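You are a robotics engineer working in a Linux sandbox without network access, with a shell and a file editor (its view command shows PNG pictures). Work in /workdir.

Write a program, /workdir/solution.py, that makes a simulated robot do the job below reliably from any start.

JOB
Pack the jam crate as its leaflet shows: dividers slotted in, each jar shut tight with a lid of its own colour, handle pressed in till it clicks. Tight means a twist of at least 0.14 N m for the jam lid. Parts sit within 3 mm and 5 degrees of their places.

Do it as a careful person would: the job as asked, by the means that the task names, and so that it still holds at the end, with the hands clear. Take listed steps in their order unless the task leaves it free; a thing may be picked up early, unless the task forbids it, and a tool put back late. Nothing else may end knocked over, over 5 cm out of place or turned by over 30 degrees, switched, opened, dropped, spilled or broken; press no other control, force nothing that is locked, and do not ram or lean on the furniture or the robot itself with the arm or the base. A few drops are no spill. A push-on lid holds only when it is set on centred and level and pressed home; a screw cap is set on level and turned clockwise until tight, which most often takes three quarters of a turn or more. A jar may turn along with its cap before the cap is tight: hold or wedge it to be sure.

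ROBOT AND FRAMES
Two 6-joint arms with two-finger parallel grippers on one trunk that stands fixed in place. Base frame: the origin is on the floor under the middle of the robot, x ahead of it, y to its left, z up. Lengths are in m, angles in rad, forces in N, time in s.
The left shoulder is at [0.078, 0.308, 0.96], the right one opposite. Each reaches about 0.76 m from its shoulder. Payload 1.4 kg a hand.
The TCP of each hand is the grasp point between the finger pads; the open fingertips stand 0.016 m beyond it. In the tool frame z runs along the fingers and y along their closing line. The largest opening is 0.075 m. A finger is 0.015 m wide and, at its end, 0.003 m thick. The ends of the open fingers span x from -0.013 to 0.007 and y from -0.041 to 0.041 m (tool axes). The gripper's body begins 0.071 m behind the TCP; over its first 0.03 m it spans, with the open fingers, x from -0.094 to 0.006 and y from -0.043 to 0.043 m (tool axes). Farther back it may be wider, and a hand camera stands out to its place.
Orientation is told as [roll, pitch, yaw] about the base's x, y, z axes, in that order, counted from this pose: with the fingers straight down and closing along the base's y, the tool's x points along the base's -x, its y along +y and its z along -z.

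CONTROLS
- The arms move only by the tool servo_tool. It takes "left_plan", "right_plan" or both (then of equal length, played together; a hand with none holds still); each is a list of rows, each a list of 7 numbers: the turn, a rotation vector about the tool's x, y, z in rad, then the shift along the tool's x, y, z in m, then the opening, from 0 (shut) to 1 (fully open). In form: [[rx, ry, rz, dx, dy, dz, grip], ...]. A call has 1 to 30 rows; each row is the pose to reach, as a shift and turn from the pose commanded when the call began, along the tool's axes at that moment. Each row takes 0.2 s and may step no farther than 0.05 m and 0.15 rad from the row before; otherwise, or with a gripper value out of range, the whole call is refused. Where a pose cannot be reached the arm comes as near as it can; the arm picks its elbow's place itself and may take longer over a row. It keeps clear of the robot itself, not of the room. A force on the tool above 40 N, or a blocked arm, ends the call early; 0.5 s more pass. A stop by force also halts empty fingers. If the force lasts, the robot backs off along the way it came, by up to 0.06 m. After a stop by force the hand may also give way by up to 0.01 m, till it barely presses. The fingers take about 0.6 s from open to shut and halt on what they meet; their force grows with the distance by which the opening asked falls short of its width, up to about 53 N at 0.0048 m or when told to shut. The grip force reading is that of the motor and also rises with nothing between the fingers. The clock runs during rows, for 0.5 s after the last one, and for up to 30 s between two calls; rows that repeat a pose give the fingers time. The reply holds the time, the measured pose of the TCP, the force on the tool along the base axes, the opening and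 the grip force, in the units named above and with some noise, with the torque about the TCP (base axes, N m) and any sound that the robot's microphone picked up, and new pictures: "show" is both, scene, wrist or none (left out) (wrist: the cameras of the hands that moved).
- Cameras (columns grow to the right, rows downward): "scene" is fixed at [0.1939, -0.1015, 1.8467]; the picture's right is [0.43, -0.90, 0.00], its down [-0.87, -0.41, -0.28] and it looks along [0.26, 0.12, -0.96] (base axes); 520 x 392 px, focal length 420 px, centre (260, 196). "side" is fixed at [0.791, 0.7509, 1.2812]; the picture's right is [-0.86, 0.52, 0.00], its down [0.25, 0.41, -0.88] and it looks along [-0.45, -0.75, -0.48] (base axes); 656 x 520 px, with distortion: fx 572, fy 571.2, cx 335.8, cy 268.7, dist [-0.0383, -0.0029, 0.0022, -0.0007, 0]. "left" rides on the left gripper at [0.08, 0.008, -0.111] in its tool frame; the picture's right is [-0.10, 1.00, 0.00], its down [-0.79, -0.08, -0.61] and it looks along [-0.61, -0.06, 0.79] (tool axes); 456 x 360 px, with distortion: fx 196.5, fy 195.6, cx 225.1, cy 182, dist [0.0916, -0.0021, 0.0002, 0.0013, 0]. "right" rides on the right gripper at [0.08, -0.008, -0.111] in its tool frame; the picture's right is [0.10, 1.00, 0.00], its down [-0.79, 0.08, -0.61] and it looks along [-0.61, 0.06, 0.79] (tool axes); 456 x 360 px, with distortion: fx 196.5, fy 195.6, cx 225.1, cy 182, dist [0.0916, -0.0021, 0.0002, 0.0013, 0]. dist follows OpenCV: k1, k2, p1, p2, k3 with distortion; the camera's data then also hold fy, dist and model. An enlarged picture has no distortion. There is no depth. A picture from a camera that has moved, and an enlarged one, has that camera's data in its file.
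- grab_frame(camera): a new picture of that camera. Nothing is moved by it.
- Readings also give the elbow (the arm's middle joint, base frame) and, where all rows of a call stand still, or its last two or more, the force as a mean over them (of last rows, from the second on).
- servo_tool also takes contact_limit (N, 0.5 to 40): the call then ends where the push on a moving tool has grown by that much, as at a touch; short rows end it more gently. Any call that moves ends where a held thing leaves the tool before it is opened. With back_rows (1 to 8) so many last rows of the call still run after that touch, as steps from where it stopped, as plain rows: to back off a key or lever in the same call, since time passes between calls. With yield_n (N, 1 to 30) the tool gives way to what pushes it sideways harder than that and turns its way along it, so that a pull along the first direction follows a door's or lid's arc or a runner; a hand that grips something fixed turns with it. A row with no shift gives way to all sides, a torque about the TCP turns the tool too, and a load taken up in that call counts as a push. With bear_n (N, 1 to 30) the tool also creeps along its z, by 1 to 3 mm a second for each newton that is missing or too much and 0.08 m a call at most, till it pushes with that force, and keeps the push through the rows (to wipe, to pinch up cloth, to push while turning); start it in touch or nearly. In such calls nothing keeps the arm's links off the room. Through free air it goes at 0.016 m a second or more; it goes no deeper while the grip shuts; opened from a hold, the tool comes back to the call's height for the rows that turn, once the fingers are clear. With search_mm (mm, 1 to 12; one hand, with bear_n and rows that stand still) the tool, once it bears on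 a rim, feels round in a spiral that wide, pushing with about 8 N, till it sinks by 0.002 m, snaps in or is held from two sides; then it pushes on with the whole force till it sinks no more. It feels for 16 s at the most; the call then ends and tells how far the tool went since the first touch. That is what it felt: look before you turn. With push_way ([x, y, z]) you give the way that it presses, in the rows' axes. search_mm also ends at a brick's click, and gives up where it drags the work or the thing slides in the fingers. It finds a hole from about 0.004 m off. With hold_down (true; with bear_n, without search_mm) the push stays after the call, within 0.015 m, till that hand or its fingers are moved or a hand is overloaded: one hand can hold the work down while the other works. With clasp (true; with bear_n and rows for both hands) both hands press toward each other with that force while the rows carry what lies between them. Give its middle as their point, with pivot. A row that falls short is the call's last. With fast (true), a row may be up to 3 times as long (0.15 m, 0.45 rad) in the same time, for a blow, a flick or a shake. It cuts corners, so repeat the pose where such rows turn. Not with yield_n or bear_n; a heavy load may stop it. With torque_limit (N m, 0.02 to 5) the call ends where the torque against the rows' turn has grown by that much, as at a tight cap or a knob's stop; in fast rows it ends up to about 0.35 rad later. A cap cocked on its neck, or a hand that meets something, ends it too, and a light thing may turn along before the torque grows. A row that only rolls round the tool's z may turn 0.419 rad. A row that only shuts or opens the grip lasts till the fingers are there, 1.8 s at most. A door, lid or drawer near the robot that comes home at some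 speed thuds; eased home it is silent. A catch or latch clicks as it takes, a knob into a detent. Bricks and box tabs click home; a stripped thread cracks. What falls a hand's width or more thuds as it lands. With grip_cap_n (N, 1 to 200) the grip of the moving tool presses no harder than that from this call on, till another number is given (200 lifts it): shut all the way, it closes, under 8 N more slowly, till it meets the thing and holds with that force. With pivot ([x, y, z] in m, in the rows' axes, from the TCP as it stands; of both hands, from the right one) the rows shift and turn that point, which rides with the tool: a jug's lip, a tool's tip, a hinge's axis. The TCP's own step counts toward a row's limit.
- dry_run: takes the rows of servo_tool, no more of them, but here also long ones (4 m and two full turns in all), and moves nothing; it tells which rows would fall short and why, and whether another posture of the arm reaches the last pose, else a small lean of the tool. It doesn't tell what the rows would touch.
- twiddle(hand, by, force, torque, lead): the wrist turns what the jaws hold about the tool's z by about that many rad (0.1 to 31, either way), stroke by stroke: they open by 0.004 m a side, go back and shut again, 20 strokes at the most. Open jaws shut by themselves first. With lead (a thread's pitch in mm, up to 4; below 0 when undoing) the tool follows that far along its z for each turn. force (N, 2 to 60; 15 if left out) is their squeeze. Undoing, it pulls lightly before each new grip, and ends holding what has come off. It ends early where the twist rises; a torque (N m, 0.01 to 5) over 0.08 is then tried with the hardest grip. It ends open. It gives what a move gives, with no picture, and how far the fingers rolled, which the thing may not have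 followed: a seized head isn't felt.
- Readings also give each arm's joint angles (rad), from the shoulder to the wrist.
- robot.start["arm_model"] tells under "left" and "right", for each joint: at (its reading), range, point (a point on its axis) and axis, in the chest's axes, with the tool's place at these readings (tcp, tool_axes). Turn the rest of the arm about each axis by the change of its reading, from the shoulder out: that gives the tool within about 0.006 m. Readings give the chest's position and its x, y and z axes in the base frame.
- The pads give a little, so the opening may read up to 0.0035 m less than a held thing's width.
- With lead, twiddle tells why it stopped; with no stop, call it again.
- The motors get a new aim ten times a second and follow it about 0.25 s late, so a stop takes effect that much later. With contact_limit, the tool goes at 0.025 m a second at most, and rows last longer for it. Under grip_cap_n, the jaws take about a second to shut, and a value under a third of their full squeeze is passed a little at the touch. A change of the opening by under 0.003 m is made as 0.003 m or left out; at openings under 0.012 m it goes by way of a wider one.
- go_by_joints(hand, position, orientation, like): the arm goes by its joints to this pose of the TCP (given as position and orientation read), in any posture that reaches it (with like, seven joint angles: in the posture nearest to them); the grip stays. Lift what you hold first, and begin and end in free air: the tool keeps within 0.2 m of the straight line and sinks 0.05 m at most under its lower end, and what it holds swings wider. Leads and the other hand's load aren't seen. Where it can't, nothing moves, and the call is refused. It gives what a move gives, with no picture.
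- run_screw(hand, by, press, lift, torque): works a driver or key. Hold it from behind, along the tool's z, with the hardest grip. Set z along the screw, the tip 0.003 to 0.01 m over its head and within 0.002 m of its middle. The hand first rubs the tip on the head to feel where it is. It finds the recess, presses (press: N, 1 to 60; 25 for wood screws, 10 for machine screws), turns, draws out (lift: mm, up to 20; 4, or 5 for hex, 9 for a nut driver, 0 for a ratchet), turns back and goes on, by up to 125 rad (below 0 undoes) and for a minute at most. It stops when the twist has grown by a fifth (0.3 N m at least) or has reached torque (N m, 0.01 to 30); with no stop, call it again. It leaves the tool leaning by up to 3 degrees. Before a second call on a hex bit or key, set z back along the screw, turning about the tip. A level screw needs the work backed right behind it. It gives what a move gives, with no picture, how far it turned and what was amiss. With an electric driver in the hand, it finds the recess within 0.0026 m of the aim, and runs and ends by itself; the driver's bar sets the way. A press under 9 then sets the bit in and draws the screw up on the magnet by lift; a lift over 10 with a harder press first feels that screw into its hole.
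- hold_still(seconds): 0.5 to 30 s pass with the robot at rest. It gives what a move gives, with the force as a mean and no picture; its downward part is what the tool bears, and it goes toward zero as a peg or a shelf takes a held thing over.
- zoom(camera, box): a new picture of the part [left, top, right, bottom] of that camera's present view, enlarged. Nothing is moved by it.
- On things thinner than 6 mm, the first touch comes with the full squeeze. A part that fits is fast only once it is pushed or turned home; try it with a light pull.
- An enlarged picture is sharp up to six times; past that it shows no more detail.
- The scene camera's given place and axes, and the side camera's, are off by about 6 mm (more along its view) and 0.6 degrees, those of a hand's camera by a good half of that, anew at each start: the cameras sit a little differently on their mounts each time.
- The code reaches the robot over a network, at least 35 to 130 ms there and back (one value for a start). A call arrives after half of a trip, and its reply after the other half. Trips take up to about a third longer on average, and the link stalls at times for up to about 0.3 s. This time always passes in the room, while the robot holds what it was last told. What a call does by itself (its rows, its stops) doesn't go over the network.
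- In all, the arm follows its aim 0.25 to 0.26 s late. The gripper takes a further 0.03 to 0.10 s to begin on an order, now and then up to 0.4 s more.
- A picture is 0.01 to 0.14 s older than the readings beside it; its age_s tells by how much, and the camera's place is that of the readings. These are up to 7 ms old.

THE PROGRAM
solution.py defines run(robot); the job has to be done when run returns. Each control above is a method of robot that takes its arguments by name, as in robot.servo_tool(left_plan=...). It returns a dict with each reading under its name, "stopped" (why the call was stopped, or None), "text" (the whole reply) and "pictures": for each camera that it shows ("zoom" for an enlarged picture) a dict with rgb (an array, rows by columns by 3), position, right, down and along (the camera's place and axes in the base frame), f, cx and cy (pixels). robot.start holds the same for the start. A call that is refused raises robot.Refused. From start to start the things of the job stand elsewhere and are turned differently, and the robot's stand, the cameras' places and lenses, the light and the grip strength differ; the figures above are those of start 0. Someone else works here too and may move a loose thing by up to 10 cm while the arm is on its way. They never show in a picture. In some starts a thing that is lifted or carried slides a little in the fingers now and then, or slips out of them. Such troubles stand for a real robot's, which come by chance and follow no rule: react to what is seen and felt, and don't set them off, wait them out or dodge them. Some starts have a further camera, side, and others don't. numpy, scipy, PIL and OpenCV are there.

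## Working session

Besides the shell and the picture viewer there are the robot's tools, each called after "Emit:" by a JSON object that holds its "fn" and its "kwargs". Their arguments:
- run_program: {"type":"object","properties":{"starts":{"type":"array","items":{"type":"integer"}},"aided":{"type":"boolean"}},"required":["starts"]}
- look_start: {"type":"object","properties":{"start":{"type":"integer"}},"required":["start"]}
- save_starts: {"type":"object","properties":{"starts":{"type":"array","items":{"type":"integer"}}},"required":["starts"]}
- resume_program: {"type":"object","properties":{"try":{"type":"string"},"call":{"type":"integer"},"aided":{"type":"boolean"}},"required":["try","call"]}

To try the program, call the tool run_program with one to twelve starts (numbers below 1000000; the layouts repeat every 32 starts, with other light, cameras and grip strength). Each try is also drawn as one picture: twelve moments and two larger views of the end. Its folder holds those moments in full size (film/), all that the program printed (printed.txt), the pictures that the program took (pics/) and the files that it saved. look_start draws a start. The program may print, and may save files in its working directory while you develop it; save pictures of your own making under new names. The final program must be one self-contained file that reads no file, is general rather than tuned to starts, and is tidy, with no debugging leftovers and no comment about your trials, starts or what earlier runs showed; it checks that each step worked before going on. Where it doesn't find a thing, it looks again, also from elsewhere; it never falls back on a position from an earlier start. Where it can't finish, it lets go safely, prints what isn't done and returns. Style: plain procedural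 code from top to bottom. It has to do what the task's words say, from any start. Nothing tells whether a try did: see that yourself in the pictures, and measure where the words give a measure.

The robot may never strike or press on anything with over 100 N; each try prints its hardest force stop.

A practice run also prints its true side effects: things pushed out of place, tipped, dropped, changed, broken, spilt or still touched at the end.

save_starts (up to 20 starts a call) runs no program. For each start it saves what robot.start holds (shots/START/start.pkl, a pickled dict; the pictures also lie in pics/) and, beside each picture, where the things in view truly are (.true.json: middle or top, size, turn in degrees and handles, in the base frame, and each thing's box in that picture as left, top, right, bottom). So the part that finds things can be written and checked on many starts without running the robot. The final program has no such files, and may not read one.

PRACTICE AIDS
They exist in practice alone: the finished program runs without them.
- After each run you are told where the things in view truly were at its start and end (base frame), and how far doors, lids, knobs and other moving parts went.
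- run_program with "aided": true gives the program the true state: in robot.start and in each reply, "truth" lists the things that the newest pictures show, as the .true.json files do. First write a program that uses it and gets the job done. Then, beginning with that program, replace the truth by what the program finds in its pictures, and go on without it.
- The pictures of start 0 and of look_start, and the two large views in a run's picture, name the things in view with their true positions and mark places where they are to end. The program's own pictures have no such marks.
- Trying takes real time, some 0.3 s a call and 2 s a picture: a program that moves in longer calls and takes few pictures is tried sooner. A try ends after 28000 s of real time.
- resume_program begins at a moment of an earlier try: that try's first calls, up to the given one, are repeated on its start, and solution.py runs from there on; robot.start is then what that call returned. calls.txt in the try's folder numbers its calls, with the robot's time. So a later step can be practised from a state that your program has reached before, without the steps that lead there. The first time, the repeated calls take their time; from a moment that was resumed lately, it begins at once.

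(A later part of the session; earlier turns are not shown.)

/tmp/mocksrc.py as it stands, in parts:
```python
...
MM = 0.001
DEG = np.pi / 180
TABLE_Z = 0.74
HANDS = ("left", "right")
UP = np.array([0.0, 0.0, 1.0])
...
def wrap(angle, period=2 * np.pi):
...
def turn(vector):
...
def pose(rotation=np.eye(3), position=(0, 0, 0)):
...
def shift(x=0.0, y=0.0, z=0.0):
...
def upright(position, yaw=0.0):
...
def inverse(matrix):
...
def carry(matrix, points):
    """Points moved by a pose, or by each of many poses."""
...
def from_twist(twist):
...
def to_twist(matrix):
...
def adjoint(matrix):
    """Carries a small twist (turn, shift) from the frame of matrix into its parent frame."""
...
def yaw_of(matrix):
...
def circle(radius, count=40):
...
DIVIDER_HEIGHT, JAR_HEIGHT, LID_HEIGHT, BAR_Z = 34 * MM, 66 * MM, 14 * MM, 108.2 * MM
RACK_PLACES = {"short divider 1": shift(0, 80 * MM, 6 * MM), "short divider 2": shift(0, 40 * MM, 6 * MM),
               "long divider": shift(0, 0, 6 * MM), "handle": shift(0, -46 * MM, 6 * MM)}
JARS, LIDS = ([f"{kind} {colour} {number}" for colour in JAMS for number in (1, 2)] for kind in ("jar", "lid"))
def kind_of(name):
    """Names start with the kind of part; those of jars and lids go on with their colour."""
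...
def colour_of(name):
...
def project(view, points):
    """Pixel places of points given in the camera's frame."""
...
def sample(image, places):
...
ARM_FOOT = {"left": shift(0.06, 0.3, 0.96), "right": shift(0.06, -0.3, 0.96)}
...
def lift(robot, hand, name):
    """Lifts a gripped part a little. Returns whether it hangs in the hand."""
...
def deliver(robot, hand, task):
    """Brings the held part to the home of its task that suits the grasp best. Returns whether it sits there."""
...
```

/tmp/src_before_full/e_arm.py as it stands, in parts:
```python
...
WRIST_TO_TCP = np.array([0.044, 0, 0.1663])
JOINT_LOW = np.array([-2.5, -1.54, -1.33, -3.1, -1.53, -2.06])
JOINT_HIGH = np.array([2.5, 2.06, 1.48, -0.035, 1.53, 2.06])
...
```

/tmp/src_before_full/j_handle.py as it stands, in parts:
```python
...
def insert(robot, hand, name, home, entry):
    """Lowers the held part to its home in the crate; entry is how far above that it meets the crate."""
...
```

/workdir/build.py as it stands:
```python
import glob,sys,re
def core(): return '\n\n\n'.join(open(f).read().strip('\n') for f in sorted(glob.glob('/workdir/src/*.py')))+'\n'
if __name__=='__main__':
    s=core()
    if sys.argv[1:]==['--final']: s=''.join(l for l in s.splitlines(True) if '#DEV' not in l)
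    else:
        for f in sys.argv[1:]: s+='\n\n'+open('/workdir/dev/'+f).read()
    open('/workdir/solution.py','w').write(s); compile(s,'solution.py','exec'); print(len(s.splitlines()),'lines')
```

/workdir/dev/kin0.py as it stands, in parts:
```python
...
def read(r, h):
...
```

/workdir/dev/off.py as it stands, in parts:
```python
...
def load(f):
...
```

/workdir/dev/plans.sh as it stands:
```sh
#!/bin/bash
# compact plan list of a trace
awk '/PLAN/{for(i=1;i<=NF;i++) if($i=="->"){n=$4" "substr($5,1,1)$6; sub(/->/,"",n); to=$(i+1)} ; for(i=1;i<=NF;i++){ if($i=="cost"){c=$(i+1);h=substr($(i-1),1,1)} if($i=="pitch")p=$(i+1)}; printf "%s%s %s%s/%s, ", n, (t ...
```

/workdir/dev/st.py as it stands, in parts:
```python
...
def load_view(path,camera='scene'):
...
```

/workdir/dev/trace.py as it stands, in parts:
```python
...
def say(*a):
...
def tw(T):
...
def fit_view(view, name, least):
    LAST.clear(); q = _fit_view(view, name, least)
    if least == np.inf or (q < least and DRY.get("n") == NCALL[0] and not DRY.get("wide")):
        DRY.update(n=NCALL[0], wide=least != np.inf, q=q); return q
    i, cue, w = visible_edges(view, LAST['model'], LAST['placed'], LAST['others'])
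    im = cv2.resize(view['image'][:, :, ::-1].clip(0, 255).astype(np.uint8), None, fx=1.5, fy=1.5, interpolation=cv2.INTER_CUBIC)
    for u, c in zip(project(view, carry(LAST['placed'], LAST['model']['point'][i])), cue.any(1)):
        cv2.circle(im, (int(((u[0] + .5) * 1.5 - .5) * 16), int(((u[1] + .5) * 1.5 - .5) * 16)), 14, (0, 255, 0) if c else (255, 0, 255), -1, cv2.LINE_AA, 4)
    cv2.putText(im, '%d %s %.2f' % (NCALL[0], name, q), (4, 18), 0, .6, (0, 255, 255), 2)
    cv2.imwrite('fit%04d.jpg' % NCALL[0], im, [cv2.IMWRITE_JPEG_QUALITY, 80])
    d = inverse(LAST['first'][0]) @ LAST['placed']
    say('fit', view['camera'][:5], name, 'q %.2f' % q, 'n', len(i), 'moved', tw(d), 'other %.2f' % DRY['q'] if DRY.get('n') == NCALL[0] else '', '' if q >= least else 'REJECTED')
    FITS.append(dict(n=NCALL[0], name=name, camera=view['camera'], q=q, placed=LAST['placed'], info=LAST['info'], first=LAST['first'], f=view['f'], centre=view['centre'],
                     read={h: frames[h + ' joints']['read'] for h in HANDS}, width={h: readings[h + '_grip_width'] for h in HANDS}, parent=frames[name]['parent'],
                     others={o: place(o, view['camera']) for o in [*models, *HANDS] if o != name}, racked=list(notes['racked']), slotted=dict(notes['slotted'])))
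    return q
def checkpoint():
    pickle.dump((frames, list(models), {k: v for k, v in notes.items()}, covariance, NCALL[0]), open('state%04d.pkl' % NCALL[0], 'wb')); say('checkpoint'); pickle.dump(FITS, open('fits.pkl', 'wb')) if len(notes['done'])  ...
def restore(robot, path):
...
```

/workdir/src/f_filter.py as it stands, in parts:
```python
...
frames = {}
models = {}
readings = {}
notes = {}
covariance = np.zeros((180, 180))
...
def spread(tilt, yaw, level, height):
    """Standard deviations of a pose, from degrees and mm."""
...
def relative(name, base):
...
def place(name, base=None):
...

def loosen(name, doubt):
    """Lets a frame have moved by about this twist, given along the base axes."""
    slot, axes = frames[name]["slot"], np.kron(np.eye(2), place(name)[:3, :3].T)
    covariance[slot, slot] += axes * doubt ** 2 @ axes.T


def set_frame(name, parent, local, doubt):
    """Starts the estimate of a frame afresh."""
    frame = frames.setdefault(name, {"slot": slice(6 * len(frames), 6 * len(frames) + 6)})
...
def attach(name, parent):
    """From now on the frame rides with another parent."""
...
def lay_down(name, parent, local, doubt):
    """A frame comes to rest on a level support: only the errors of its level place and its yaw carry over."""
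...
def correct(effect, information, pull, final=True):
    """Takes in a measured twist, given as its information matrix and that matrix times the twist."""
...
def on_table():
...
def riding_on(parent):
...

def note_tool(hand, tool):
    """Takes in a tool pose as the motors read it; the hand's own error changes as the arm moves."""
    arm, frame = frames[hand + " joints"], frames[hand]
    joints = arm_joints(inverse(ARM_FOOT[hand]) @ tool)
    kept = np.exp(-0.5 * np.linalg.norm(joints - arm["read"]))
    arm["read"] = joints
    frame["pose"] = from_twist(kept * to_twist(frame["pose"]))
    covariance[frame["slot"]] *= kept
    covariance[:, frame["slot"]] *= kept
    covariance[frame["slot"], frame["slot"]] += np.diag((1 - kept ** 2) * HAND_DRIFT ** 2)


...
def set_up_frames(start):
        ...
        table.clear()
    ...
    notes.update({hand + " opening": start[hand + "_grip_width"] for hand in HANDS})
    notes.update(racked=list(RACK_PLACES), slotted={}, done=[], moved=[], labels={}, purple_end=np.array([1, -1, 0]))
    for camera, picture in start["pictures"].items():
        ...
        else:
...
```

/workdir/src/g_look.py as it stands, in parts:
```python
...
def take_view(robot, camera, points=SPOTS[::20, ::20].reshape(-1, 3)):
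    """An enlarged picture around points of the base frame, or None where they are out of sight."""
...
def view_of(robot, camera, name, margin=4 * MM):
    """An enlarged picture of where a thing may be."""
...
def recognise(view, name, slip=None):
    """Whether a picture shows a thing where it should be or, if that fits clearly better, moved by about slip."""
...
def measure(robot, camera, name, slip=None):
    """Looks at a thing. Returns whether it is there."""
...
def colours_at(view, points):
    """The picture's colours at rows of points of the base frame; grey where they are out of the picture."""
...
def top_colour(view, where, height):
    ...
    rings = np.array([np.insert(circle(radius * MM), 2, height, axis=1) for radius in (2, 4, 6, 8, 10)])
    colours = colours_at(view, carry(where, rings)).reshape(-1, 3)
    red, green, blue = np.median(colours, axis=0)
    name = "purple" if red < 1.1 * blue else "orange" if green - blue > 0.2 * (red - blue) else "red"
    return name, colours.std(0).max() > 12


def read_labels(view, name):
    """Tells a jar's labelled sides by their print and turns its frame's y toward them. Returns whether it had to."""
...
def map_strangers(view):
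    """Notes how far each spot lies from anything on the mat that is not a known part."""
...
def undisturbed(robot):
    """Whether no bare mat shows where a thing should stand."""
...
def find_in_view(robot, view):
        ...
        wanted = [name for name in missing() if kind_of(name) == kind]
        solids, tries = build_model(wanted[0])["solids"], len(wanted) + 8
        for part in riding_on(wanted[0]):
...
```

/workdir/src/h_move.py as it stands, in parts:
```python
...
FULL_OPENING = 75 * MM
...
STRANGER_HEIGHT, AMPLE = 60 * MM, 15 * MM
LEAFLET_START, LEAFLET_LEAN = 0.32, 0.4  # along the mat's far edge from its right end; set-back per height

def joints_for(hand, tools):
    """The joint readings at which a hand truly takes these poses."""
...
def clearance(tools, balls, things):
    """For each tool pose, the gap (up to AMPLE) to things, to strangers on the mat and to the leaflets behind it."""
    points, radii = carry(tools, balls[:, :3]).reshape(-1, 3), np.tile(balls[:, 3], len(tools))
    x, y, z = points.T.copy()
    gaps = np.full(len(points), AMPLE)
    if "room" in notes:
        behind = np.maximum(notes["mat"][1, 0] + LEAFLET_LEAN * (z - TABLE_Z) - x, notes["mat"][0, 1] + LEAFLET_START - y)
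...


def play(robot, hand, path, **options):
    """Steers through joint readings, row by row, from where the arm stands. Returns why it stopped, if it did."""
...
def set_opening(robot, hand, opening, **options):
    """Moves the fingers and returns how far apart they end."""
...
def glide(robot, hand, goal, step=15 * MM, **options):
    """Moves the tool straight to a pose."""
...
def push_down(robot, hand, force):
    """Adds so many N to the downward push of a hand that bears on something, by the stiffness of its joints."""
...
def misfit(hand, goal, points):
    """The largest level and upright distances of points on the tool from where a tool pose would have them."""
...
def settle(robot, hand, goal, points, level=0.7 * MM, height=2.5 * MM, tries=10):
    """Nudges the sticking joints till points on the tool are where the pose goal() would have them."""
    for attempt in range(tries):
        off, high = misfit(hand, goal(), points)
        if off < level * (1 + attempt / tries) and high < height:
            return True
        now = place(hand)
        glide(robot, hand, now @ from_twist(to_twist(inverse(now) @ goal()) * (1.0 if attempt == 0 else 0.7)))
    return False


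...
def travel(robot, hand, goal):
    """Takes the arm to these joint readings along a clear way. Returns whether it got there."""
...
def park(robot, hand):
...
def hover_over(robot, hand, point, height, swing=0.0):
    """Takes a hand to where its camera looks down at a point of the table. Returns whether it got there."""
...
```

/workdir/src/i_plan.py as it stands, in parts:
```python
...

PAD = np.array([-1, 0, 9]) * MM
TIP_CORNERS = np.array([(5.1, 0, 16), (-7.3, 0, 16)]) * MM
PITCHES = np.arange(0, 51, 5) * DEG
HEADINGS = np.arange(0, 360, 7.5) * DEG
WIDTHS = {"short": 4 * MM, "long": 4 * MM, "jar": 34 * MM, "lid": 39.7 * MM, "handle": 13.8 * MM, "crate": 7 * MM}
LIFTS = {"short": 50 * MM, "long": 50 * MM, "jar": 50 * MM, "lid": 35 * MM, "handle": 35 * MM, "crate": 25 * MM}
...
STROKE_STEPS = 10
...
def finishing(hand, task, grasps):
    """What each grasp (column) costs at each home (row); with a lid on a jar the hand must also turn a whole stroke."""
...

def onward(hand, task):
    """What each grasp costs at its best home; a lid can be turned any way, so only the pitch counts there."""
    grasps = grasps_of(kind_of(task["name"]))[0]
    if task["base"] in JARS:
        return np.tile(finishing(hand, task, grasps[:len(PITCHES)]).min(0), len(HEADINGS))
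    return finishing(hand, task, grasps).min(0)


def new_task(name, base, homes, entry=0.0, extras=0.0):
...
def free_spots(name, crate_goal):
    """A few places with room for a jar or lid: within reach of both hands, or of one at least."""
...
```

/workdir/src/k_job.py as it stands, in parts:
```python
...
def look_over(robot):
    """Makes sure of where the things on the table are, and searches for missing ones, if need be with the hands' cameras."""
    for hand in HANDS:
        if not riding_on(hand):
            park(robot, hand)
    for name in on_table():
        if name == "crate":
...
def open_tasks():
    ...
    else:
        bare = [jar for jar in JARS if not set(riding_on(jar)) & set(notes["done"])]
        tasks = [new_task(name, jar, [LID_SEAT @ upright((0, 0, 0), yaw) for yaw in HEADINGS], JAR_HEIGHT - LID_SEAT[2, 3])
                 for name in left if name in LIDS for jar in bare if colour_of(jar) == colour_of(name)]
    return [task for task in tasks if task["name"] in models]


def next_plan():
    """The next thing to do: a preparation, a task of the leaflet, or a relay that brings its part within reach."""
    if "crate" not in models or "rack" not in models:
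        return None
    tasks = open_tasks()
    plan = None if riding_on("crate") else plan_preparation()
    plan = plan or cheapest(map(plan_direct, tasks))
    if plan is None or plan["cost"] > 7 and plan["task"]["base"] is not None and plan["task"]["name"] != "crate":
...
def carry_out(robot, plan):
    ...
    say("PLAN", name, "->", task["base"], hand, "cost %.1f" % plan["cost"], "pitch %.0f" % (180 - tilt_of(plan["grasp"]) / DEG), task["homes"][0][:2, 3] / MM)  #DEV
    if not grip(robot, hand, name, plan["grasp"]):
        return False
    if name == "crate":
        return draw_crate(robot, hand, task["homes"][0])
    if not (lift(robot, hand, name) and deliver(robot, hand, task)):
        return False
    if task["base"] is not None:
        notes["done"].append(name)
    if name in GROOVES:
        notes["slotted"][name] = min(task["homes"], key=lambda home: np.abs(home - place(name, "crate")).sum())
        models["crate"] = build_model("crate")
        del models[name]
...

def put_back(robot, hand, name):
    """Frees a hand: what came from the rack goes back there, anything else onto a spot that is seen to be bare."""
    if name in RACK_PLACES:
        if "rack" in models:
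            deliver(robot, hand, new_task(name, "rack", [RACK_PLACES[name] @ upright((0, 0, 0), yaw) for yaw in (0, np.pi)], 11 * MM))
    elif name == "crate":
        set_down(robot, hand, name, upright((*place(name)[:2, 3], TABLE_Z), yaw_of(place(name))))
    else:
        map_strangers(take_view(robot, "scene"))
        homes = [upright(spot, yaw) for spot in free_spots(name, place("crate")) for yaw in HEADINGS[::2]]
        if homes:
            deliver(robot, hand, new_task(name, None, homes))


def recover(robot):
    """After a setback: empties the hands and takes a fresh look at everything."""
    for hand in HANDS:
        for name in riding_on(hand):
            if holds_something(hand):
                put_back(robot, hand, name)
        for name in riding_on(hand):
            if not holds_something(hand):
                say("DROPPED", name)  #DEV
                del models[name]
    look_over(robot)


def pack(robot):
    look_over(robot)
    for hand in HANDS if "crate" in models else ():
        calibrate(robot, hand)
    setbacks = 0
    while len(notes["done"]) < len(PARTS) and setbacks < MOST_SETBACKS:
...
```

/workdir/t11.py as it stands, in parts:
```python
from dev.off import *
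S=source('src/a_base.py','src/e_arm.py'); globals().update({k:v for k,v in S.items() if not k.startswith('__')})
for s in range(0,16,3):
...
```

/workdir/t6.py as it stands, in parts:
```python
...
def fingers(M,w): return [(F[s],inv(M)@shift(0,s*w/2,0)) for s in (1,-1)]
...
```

View /workdir/v/a.png

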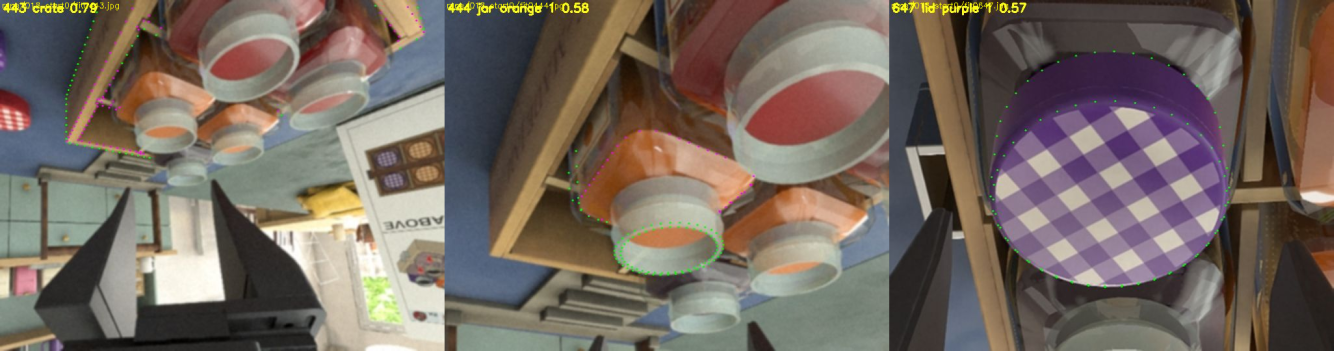

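```bash
cd /workdir; df -h . | tail -1; du -sh runs; ls runs/018_start0/pics | wc -l; cp -r src /tmp/src_018
python3 - <<'E'
def sub(f,a,b,n=1):
    s=open('src/'+f).read(); assert s.count(a)>=1,(f,a); assert n is None or s.count(a)==n,(f,a,s.count(a)); open('src/'+f,'w').write(s.replace(a,b))
# filter: doubts of held parts are given in the tool's axes, about the pads
sub('f_filter.py','''def loosen(name, doubt):
    """Lets a frame have moved by about this twist, given along the base axes."""
    slot, axes = frames[name]["slot"], np.kron(np.eye(2), place(name)[:3, :3].T)
    covariance[slot, slot] += axes * doubt ** 2 @ axes.T
''','''def loosen(name, doubt):
    """Lets a frame have moved by about this twist: along the base axes or, for a held part, the tool's axes at its pads."""
    slot, parent = frames[name]["slot"], frames[name]["parent"]
    axes = np.kron(np.eye(2), place(name)[:3, :3].T)
    if parent in HANDS and name in models:
        axes = adjoint(place(parent, name) @ shift(*PAD))
    covariance[slot, slot] += axes * doubt ** 2 @ axes.T
''')
sub('i_plan.py','PAD = np.array([-1, 0, 9]) * MM\n','')
sub('e_arm.py','JOINT_LOW =','PAD = np.array([-1, 0, 9]) * MM\nJOINT_LOW =')
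# the robot's own base
sub('h_move.py','''LEAFLET_START,''','''BODY_FRONT, BODY_TOP = 0.2, 0.88
LEAFLET_START,''')
sub('h_move.py','''the gap (up to AMPLE) to things, to strangers on the mat and to the leaflets behind it."""''','''the gap (up to AMPLE) to the robot's body, things, strangers on the mat and the leaflets."""''')
sub('h_move.py','''    gaps = np.full(len(points), AMPLE)
''','''    gaps = np.minimum(np.maximum(x - BODY_FRONT, z - BODY_TOP) - radii, AMPLE)
''')
sub('h_move.py','''    for attempt in range(tries):
        off, high = misfit(hand, goal(), points)
        if off < level * (1 + attempt / tries) and high < height:
            return True
        now = place(hand)
        glide(robot, hand, now @ from_twist(to_twist(inverse(now) @ goal()) * (1.0 if attempt == 0 else 0.7)))
    return False
''','''    lag = np.zeros(3)
    for attempt in range(tries):
        off, high = misfit(hand, goal(), points)
        if off < level * (1 + attempt / tries) and high < height or np.linalg.norm(lag) > 20 * MM:
            break
        aim = place(hand) @ from_twist(to_twist(inverse(place(hand)) @ goal()) * (1.0 if attempt == 0 else 0.7))
        glide(robot, hand, aim)
        lag += (aim - place(hand))[:3, 3]
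    return max(misfit(hand, goal(), points)) < 4 * MM


def rise(robot, hand, height):
    """Lifts the tool straight up; where it was pressing down, the first of the way only eases that push."""
    top = place(hand)[2, 3] + height
    for _ in range(3):
        if place(hand)[2, 3] < top - 4 * MM:
            glide(robot, hand, shift(z=top - place(hand)[2, 3]) @ place(hand), 8 * MM)
''')
sub('h_move.py','''where the pose goal() would have them."""''','''where the pose goal() would have them.

    Returns whether they are near there; it stops short where the hand is blocked.
    """''')
sub('g_look.py','len(wanted) + 8','len(wanted) + 12')
E
python3 - <<'E'
import re,subprocess
t=open('/workdir/runs/018_start4/trace.txt').read()
i=t.index('LOST lid orange 1'); print([l[:90] for l in t[i:i+6000].splitlines() if 'lid orange' in l and 'fit' in l and 'REJ' not in l][:3])
E
```

```text
/dev/vda        252G  4.7G   77G   6% /
1.7G	runs
664
['[150 120s] fit right lid orange 1 q 0.65 n 84 moved [  2.4  -0.1   0.  -11.   -2.    5. ] ']
```

```bash
cd /workdir; cat > /tmp/f.py <<'E'
exec(open('dev/st.py').read())
import glob,os,collections
res=collections.defaultdict(list)
for R in sorted(glob.glob('runs/018_start*')+glob.glob('runs/017_start*')):
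    if not os.path.exists(R+'/fits.pkl'): continue
    for f in pickle.load(open(R+'/fits.pkl','rb')):
        p=R+'/pics/%03d_zoom'%f['n']
        if kind_of(f['name'])!='lid' or not os.path.exists(p+'.json') or f['parent'] is not None: continue
        v=load_view(p,kind_of(f['camera']))
        if abs(v['f']-f['f'])>1e-6: continue
        rings=np.array([np.insert(circle(r*MM),2,LID_HEIGHT,axis=1) for r in (6,8,10,12)])
        c=np.log(sample(v['image'],project(v,carry(f['placed'],rings)))+15)
        d=np.median(np.abs(np.roll(c,3,1)-2*c+np.roll(c,-3,1)).max(2))
        res[R[-7:],f['camera'][:5],colour_of(f['name']),f['q']>.25].append((d,f['n']))
for k in sorted(res): 
    a=sorted(res[k]); print(k,len(a),'low',' '.join('%.2f(%d)'%x for x in a[:3]),'high %.2f'%a[-1][0])
E
python3 /tmp/f.py
```

```text
('_start0', 'scene', 'orange', np.True_) 1 low 0.00(18) high 0.00
('_start0', 'scene', 'purple', np.True_) 1 low 0.00(12) high 0.00
('_start4', 'scene', 'orange', np.False_) 2 low 0.00(31) 0.00(32) high 0.00
('_start4', 'scene', 'orange', np.True_) 1 low 0.03(29) high 0.03
('_start4', 'scene', 'purple', np.True_) 1 low 0.03(19) high 0.03
('start33', 'scene', 'orange', np.False_) 1 low 0.00(20) high 0.00
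('start33', 'scene', 'orange', np.True_) 2 low 0.00(22) 0.00(28) high 0.00
('start33', 'scene', 'purple', np.True_) 1 low 0.00(19) high 0.00
('start33', 'scene', 'red', np.True_) 1 low 0.00(21) high 0.00
('start34', 'scene', 'purple', np.True_) 1 low 0.00(12) high 0.00
('start34', 'scene', 'red', np.True_) 1 low 0.00(16) high 0.00
('start35', 'scene', 'orange', np.True_) 2 low 0.03(15) 0.41(14) high 0.41
('start35', 'scene', 'purple', np.True_) 1 low 0.18(13) high 0.18
('start37', 'scene', 'orange', np.True_) 1 low 0.00(18) high 0.00
('start37', 'scene', 'red', np.True_) 2 low 0.00(16) 0.00(17) high 0.00
('start38', 'scene', 'orange', np.False_) 1 low 0.00(19) high 0.00
('start38', 'scene', 'purple', np.True_) 1 low 0.68(17) high 0.68
('start39', 'scene', 'orange', np.True_) 1 low 0.01(19) high 0.01
('start39', 'scene', 'purple', np.True_) 1 low 0.00(14) high 0.00
('start39', 'scene', 'red', np.True_) 1 low 0.00(18) high 0.00
('start40', 'scene', 'orange', np.False_) 1 low 0.00(21) high 0.00
('start40', 'scene', 'orange', np.True_) 1 low 0.00(25) high 0.00
('start40', 'scene', 'red', np.True_) 1 low 0.00(23) high 0.00
('start44', 'scene', 'purple', np.True_) 2 low 0.00(12) 0.30(13) high 0.30
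```

```bash
cd /workdir; cat > src/j_handle.py <<'E'
# ---------------------------------------------------------------- picking up and setting down

WIGGLE = np.r_[circle(1.3 * MM, 6), circle(2.6 * MM, 8)]
NUDGE = spread(0.05, 3, 4, 0.05)
PINCH = np.array([2 * DEG, 0.4 * DEG, 1.5 * DEG, 0.5 * MM, 1.5 * MM, 0.3 * MM])
SLIDE = np.array([0.3 * DEG, 3 * DEG, 0.3 * DEG, 3 * MM, 0.1 * MM, 3 * MM])


def height_over(name, base, home):
    return place(name, base)[2, 3] - home[2, 3]


def holding_at(hand, name, base, home, height, aside=(0, 0)):
    """The tool pose that holds a part this high over its home in the frame of base."""
    return place(base) @ shift(*aside, height) @ home @ inverse(place(name, hand))


def holds_something(hand):
    return readings[hand + "_grip_width"] > 1.5 * MM and notes[hand + " opening"] == 0


def still_held(robot, hand, name):
    """Looks how a part lies in the hand now. Returns whether it is still there."""
    loosen(name, 0.08 * SLIDE)
    if holds_something(hand) and not measure(robot, hand, name, SLIDE):
        measure(robot, hand, name, 3 * SLIDE)
    return holds_something(hand)


def note_pinch(hand, name):
    """Takes in that the middle plane of a pinched part, or its axis, lies midway between the pads."""
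    placed, effect = relative(name, hand)
    kind, (x, _, z) = kind_of(name), carry(inverse(placed), PAD)
    if kind in ("short", "long"):
        points = np.array([(x + dx * MM, 0, z + dz * MM) for dx in (-20, 20) for dz in (-20, 20)])
    elif kind == "handle":
        points = np.array([(x + dx * MM, 0, BAR_Z) for dx in (-12, 12)])
    else:
        points = np.array([(0, 0, z + dz * MM) for dz in (-12, 12)])
    rows = np.c_[np.cross(points, placed[1, :3]), np.tile(placed[1, :3], (len(points), 1))] / (0.3 * MM)
    correct(effect, rows.T @ rows, -rows.T @ carry(placed, points)[:, 1] / (0.3 * MM))


def shut_on(robot, hand, name):
    """Shuts the fingers. Returns whether they met the part's width; from then on it rides with the hand."""
    kind = kind_of(name)
    width = set_opening(robot, hand, 0)
    say("width", width)  #DEV
    if not -2.5 * MM < width - WIDTHS[kind] < 1.5 * MM:
        set_opening(robot, hand, min(FULL_OPENING, max(width, WIDTHS[kind]) + 12 * MM))
        return False
    attach(name, hand)
    if kind != "crate":
        loosen(name, PINCH * ((0.3, 1, 1, 1, 1, 1) if kind == "handle" else 1))
        note_pinch(hand, name)
    return True


def grip(robot, hand, name, grasp):
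    """Takes hold of a part with this grasp, looking at it on the way. Returns whether that worked."""
    kind = kind_of(name)
    notes[hand + " opening"] = WIDTHS[kind] + 18 * MM

    def over(height):
        return shift(z=height) @ place(name) @ grasp

    if not travel(robot, hand, joints_for(hand, over(LIFTS[kind] + 5 * MM))) or not undisturbed(robot):
        return False
    if root_of(name) != name and not measure(robot, hand, root_of(name), NUDGE):
        return False
    view = view_of(robot, hand, name, 8 * MM)
    if not recognise(view, name, NUDGE) or kind == "jar" and notes["labels"][name] < 0.6 and read_labels(view, name):
        return False
    if glide(robot, hand, over(22 * MM)) or not measure(robot, hand, name):
        return False
    if not settle(robot, hand, lambda: over(20 * MM), PAD[None], level=1.2 * MM, height=4 * MM):
        return False
    glide(robot, hand, over(0), 6 * MM)
    settle(robot, hand, lambda: over(0), PAD[None], level=1.0 * MM, height=1.3 * MM, tries=4)
    measure(robot, hand, name)
    say("before close", tw(inverse(over(0)) @ place(hand)))  #DEV
    near = settle(robot, hand, lambda: over(0), PAD[None], level=2 * MM, height=2 * MM, tries=2)
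    return near and shut_on(robot, hand, name)


def line_up(robot, hand, name, base, home, entry):
    """Brings the held part to just above the height entry. Returns whether it is held and its goal is in sight."""
    corners = models[name]["corners"]
    feet = corners[corners[:, 2] < corners[:, 2].min() + MM]
    if not (still_held(robot, hand, name) and measure(robot, hand, root_of(base), NUDGE)):
        return False
    if base in JARS:
        measure(robot, hand, base)
    glide(robot, hand, holding_at(hand, name, base, home, entry + 6 * MM), 8 * MM)
    measure(robot, hand, root_of(base))
    if not still_held(robot, hand, name):
        return False
    settle(robot, hand, lambda: holding_at(hand, name, base, home, entry + 4 * MM), carry(place(name, hand), feet))
    say("settled", tw(inverse(home) @ place(name, base)))  #DEV
    return holds_something(hand)


def lower(robot, hand, name, base, home, floor, asides=()):
    """Lowers the held part in short steps to the height floor over its home. Returns whether it got there.

    Where it meets something, it keeps a light push and tries these level offsets.
    """
    lag, aside, asides = 0.0, (0, 0), iter(asides)
    while height_over(name, base, home) > floor:
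        height, step = height_over(name, base, home), 3 * MM
        if lag > 8 * MM:
            step, aside = 0.6 * MM, next(asides, None)
        if aside is None or glide(robot, hand, holding_at(hand, name, base, home, height - step, aside)):
            return False
        lag += step - height + height_over(name, base, home)
        say("lower", tw(inverse(home) @ place(name, base)), "lag %.1f" % (lag / MM), readings[hand + "_wrist_force"])  #DEV
    return True


def bring(robot, hand, task):
    """Takes the held part to the home that suits its grasp best and starts it in. Returns that home, or None."""
    name, base, entry = task["name"], task["base"], task["entry"]
    costs = finishing(hand, task, inverse(place(name, hand))[None])[:, 0]
    home = task["homes"][costs.argmin()]
    say("deliver", name, base, "%.1f" % costs.min())  #DEV
    if np.isinf(costs.min()) or not travel(robot, hand, joints_for(hand, holding_at(hand, name, base, home, entry + 20 * MM))):
        return None
    if base is None:
        return home if still_held(robot, hand, name) else None
    for attempt in range(3):
        if attempt and name == "handle":
            measure(robot, "scene", base)
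            measure(robot, "scene", name, SLIDE)
        if not line_up(robot, hand, name, base, home, entry):
            return None
        if lower(robot, hand, name, base, home, entry - 5 * MM, WIGGLE):
            return home
        rise(robot, hand, entry + 20 * MM - height_over(name, base, home))
    return None


def let_go(robot, hand, name, base, home):
    """Opens the hand and backs off; the part is taken to stand in its home or, on the table, right under the hand."""
    set_opening(robot, hand, WIDTHS[kind_of(name)] + 12 * MM)
    if base is None:
        lay_down(name, None, upright((*place(name)[:2, 3], TABLE_Z), yaw_of(place(name))), spread(0.1, 1.5, 1.5, 0.1))
    else:
        set_frame(name, base, home, spread(0.3, 2, 1, 0.3) if name in JARS else spread(0.3, 0.3, 0.4, 0.4))
    loosen(hand, spread(0.2, 0.2, 0.7, 1))
    rise(robot, hand, 30 * MM)


def set_down(robot, hand, name, home):
    """Sets the held part on the table. Returns whether it is seen standing there."""
    glide(robot, hand, holding_at(hand, name, None, home, 7 * MM), 8 * MM)
    lower(robot, hand, name, None, home, -12 * MM, [(0, 0)] * 3)
    if not holds_something(hand) or height_over(name, None, home) > 6 * MM:
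        return False
    let_go(robot, hand, name, None, home)
    notes["moved"].append(name)
    return measure(robot, hand, name, NUDGE)


def draw_crate(robot, hand, home):
    """Slides the gripped crate to another place, hardly lifting it."""
    glide(robot, hand, shift(z=6 * MM) @ place(hand))
    glide(robot, hand, holding_at(hand, "crate", None, home, 4 * MM), 6 * MM)
    return set_down(robot, hand, "crate", upright((*place("crate")[:2, 3], TABLE_Z), yaw_of(home)))


# ---------------------------------------------------------------- the last stretch: sliding in, screwing on, pressing home

LID_SEAT = shift(z=56 * MM)
TIGHT_TWIST, LEAST_TURN = 0.32, 120 * DEG


def slide_home(robot, hand, name, base, home):
    """Slides a part that has entered down to its seat. Returns whether it got there."""
    glide(robot, hand, holding_at(hand, name, base, home, -5 * MM), 8 * MM)
    push = 2 if name in JARS else 6
    push_down(robot, hand, push)
    measure(robot, hand, base, NUDGE)
    say("down", tw(inverse(home) @ place(name, base)), readings[hand + "_wrist_force"])  #DEV
    seated = height_over(name, base, home) < (5 * MM if name in JARS else 2.5 * MM)
    push_down(robot, hand, -push)
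    return seated


def press_home(robot, hand, name, base, home):
    """Presses the handle harder and harder till it clicks. Returns whether it did."""
    lower(robot, hand, name, base, home, -4 * MM)
    push, clicked = 0, False
    while push < 40 and not clicked:
        if push_down(robot, hand, 2):
            return False
        push, clicked = push + 2, any(sound in readings["text"].partition("heard:")[2] for sound in ("snap", "click"))
        say("press", push, tw(inverse(home) @ place(name, base)), readings[hand + "_wrist_force"])  #DEV
    push_down(robot, hand, -push)
    return clicked


def swivel(robot, hand, name, angle, climb=0.0):
    """Turns the hand about the upright axis of a lid."""
    axis = place(name)[:3, 3]
    shares = np.linspace(0, 1, 2 + int(abs(angle) / 0.11))[1:]
    tools = [upright(axis + climb * min(1, 3 * share) * UP, angle * share) @ shift(*-axis) @ place(hand) for share in shares]
    return play(robot, hand, joints_for(hand, np.array(tools)))


def square_up(robot, hand, lid, jar):
    """Turns a jar, by its tight lid, back till it stands square in its cell."""
    askew = -6 * DEG
    for _ in range(3):
        swivel(robot, hand, lid, -askew)
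        loosen(jar, spread(0.2, 3, 1, 0.2))
        if not (measure(robot, hand, "crate", NUDGE) and measure(robot, hand, jar)):
            return
        askew = wrap(yaw_of(place(jar, "crate")), np.pi / 2).clip(-3 * DEG, 3 * DEG)
        say("askew", jar, "%.1f" % (wrap(yaw_of(place(jar, "crate")), np.pi / 2) / DEG), "%.2f" % readings[hand + "_wrist_torque"][2])  #DEV
        if abs(askew) < 1.5 * DEG:
            return


def screw_home(robot, hand, name, jar, home):
    """Turns a lid clockwise, stroke by stroke, till it is tight; the cell keeps the jar from turning with it."""
    grasp, twists = inverse(place(name, hand)), [0.1] * 3
    lower(robot, hand, name, jar, home, -6 * MM)
    for _ in range(10):
        turned, excess = 0.0, 0.0
        while turned < STROKE_STEPS * HEADINGS[1] - DEG and excess < TIGHT_TWIST:
            step = HEADINGS[1] / (1 if excess < 0.1 else 2)
            if swivel(robot, hand, name, -step, -0.06 * MM) or not holds_something(hand):
                return False
            twists.append(readings[hand + "_wrist_torque"][2])
            turned, excess = turned + step, twists[-1] - np.percentile(twists, 40)
            notes["turned"][name] += step
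            say("turn %.0f" % (notes["turned"][name] / DEG), tw(place(name, jar))[3:], readings[hand + "_wrist_force"], "%.2f" % twists[-1])  #DEV
        if excess >= TIGHT_TWIST:
            square_up(robot, hand, name, jar)
            return notes["turned"][name] > LEAST_TURN
        set_opening(robot, hand, WIDTHS["lid"] + 10 * MM)
        set_frame(name, jar, shift(z=1.5 * MM) @ home, spread(0.5, 0, 0.3, 1))
        swivel(robot, hand, name, wrap(yaw_of(place(name) @ grasp @ inverse(place(hand)))), 5 * MM)
        measure(robot, hand, name)
        settle(robot, hand, lambda: place(name) @ grasp, PAD[None], level=1 * MM, height=1.3 * MM, tries=5)
        if not shut_on(robot, hand, name):
            return False
        glide(robot, hand, shift(z=-5 * MM) @ place(hand))
    return False


def sits_right(robot, hand, name, base, home):
    """Looks at a part that has been let go, a divider from the side. Returns whether it is not seen out of its place."""
    if kind_of(name) in ("short", "long"):
        across = place(name)[:3, 1] * np.sign(place(name)[:3, 1] @ (ARM_FOOT[hand] - place(name))[:3, 3])
        notes[hand + " opening"] = FULL_OPENING
        hover_over(robot, hand, place(name)[:3, 3] + (0.1 if kind_of(name) == "short" else 0.02) * across, 0.11)
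    measure(robot, hand, root_of(base), NUDGE)
    measure(robot, hand, name, spread(3, 1, 1.5, 5))
    error = inverse(home) @ place(name, base)
    say("LEFT AT", name, tw(error))  #DEV
    return np.abs(to_twist(error)[:3]).max() < 4 * DEG and np.abs(error[:3, 3]).max() < 2.5 * MM


def seat(robot, hand, name, base, home):
    """Takes a part that has entered all the way home and lets go. Returns whether it sits there."""
    if base is None:
        return set_down(robot, hand, name, home)
    finish = screw_home if base in JARS else press_home if (name, base) == ("handle", "crate") else slide_home
    finished = finish(robot, hand, name, base, home)
    let_go(robot, hand, name, base, home)
    return sits_right(robot, hand, name, base, home) and finished
E
python3 - <<'E'
def sub(f,a,b,n=1):
    s=open('src/'+f).read(); assert s.count(a)>=1,(f,a); assert n is None or s.count(a)==n,(f,a,s.count(a)); open('src/'+f,'w').write(s.replace(a,b))
sub('f_filter.py','''def note_tool(''','''def root_of(name):
    """The thing on the table that a part stands in, or the part itself."""
    return name if frames[name]["parent"] is None else root_of(frames[name]["parent"])


def note_tool(''')
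sub('f_filter.py','''labels={}, purple_end=np.array([1, -1, 0]))''','''labels={}, turned={},
                 purple_end=np.array([1, -1, 0]))''')
sub('g_look.py','''    colours = colours_at(view, carry(where, rings)).reshape(-1, 3)
    red, green, blue = np.median(colours, axis=0)
''','''    colours = colours_at(view, carry(where, rings))
    red, green, blue = np.median(colours, axis=(0, 1))
    logs = np.log(colours[2:] + 15)
    pattern = np.median(np.abs(np.roll(logs, 3, 1) - 2 * logs + np.roll(logs, -3, 1)).max(2))
    say("pattern %.2f" % pattern, height)  #DEV
''')
sub('g_look.py','colours.std(0).max() > 12','pattern > 0.12')
sub('i_plan.py','''    if task["base"] in JARS:
        return np.tile(finishing(hand, task, grasps[:len(PITCHES)]).min(0), len(HEADINGS))
''','''    if task["base"] in JARS:
        costs = finishing(hand, task, grasps[:len(PITCHES)])
        return costs.ravel() if begun(task) else np.tile(costs.min(0), len(HEADINGS))
''')
sub('i_plan.py','''a lid can be turned any way, so only the pitch counts there."""''','''a loose lid can be turned any way, so only the pitch counts there."""''')
sub('i_plan.py','''def onward(hand, task):''','''def begun(task):
    """Whether a task's part has been left in its place without sitting right."""
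    return task["base"] is not None and frames[task["name"]]["parent"] == task["base"]


def onward(hand, task):''')
sub('k_job.py','''        bare = [jar for jar in JARS if not set(riding_on(jar)) & set(notes["done"])]
        tasks = [new_task(name, jar, [LID_SEAT @ upright((0, 0, 0), yaw) for yaw in HEADINGS], JAR_HEIGHT - LID_SEAT[2, 3])
                 for name in left if name in LIDS for jar in bare if colour_of(jar) == colour_of(name)]
    return [task for task in tasks if task["name"] in models]
''','''        tasks = [new_task(name, jar, [LID_SEAT @ upright((0, 0, 0), yaw) for yaw in HEADINGS], JAR_HEIGHT - LID_SEAT[2, 3])
                 for name in left if name in LIDS for jar in JARS if colour_of(jar) == colour_of(name)
                 and riding_on(jar) == ([] if name in on_table() else [name])]
    tasks = [task for task in tasks if task["name"] in models]
    for task in filter(begun, tasks):
        now = place(task["name"], task["base"])
        if task["base"] in JARS:
            set_frame(task["name"], task["base"], LID_SEAT, spread(1, 0, 0.5, 1.5))
            return [task]
        return [dict(task, homes=task["homes"][[np.abs(task["homes"] - now).sum((1, 2)).argmin()]], extras=0.0)]
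    return tasks
''')
sub('k_job.py','''    if not grip(robot, hand, name, plan["grasp"]):
        return False
    if name == "crate":
        return draw_crate(robot, hand, task["homes"][0])
    if not (lift(robot, hand, name) and deliver(robot, hand, task)):
        return False
''','''    resumed = begun(task)
    if not grip(robot, hand, name, plan["grasp"]):
        return False
    if name == "crate":
        return draw_crate(robot, hand, task["homes"][0])
    if resumed:
        home = min(task["homes"], key=lambda home: np.abs(home - place(name, task["base"])).sum())
    else:
        notes["turned"][name] = 0.0
        rise(robot, hand, 25 * MM)
        home = bring(robot, hand, task) if still_held(robot, hand, name) else None
    if home is None or not seat(robot, hand, name, task["base"], home):
        return False
''')
sub('k_job.py','''min(task["homes"], key=lambda home: np.abs(home - place(name, "crate")).sum())
        models''','''home
        models''')
s=open('src/k_job.py').read()
i,j=s.index('def put_back'),s.index('def pack')
s=s[:i]+'''def put_back(robot, hand, name):
    """Frees a hand: what came from the rack goes back there, anything else onto a spot that is seen to be bare."""
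    if name == "crate":
        set_down(robot, hand, name, upright((*place(name)[:2, 3], TABLE_Z), yaw_of(place(name))))
        return
    if name in RACK_PLACES:
        leans = [pose(turn(yaw * UP) @ turn([roll * DEG, 0, 0])) for roll in (0, -3, 3) for yaw in (0, np.pi)]
        task = new_task(name, "rack", RACK_PLACES[name] @ leans, 11 * MM, (0, 0, 2, 2, 2, 2))
    else:
        map_strangers(take_view(robot, "scene"))
        task = new_task(name, None, [upright(spot, yaw) for spot in free_spots(name, place("crate")) for yaw in HEADINGS[::2]])
    home = bring(robot, hand, task) if len(task["homes"]) and task["base"] in [None, *models] else None
    if home is not None:
        seat(robot, hand, name, task["base"], home)


def recover(robot):
    """After a setback: empties the hands and takes a fresh look at everything."""
    for hand in HANDS:
        if place(hand)[2, 3] < TABLE_Z + 0.14 and riding_on(hand) != ["crate"]:
            rise(robot, hand, 20 * MM)
        for name in riding_on(hand):
            if holds_something(hand):
                put_back(robot, hand, name)
        for name in riding_on(hand):
            if not holds_something(hand):
                say("DROPPED", name)  #DEV
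                del models[name]
    look_over(robot)


'''+s[j:]
open('src/k_job.py','w').write(s)
sub('k_job.py','''        if not riding_on(hand):
            park(robot, hand)
''','''        if riding_on(hand) != ["crate"]:
            park(robot, hand)
''')
s=open('dev/trace.py').read()
s=s.replace("    cv2.imwrite('fit%04d.jpg'","    cv2.imwrite('raw%04d.jpg' % NCALL[0], view['image'][:, :, ::-1].clip(0, 255).astype(np.uint8), [cv2.IMWRITE_JPEG_QUALITY, 96])\n    cv2.imwrite('fit%04d.jpg'")
s=s.replace("if len(notes['done']) in (9, 16) else 0","")
open('dev/trace.py','w').write(s)
E
python3 dev/mock.py - 0 4 9; for s in 0 4 9; do dev/plans.sh /tmp/mock$s/trace.txt; done
```

```text
The crate is packed.
start 0 sim 874 s real 8 s
The crate is packed.
start 4 sim 758 s real 6 s
The crate is packed.
start 9 sim 812 s real 7 s
Lr1* r5.0/10, Lr2* r5.0/10, Lp2* r5.0/10, CRATE* r1.4/15, short1 r1.9/10, short2 r2.1/15, long r3.6/16, Jp2 r0.0/10, Jr1 r0.7/20, Jo2 r4.3/35, Jo1 l5.8/35, Jr2 l5.9/35, Jp1* l9.3/35, Jp1 r0.0/10, Lp1 r0.1/10, Lr1 r0.1/10, <  SB 1 >Lr1 r0.2/10, Lp2 r0.1/10, <  SB 2 >Lp2 r0.1/10, Lr2 r0.8/20, <  SB 3 >Lr2 r1.1/20, Lo1 r0.9/10, <  SB 4 >Lo1 r0.9/10, Lo2 r1.8/15, <  SB 5 >Lo2 r2.0/15, handle r1.6/25, 
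Lr2* r7.1/25, short1 r1.9/10, short2 r1.9/10, long r3.1/7, Jo1 r0.0/10, Jr1 r0.2/15, Jr2 l0.2/15, Jo2 l1.5/20, Jp1 r4.3/35, Jp2 l3.2/30, Lp2 r0.1/10, Lr1 r0.1/10, <  SB 1 >Lr1 r0.1/10, Lo2 r0.1/10, <  SB 2 >Lo2 r0.2/10, Lr2 r1.9/15, <  SB 3 >Lr2 r2.0/15, Lo1 r2.0/5, <  SB 4 >Lo1 r1.7/10, Lp1 r2.2/20, <  SB 5 >Lp1 r1.6/10, handle r0.0/10, 
Lr1* r5.0/10, CRATE* r0.0/10, short1 r1.9/10, short2 r1.9/10, long r3.1/7, Jp2 r0.2/15, Jr2 l1.6/25, Jr1 l0.2/15, Jo1 r3.1/30, Jo2 l1.6/25, Jp1 l4.3/35, Lp1 r0.1/10, <  SB 1 >Lp1 r0.2/10, Lr1 r0.1/10, <  SB 2 >Lr1 r0.1/10, Lp2 r0.1/10, <  SB 3 >Lp2 r0.2/10, Lo1 r0.5/10, <  SB 4 >Lo1 r0.5/10, Lo2 r1.5/10, <  SB 5 >Lo2 r1.7/10, Lr2 r1.9/15, <  SB 6 >Lr2 r2.1/15, handle r0.0/10, 
```

```bash
cd /workdir; python3 build.py trace.py
```

```text
1805 lines
```

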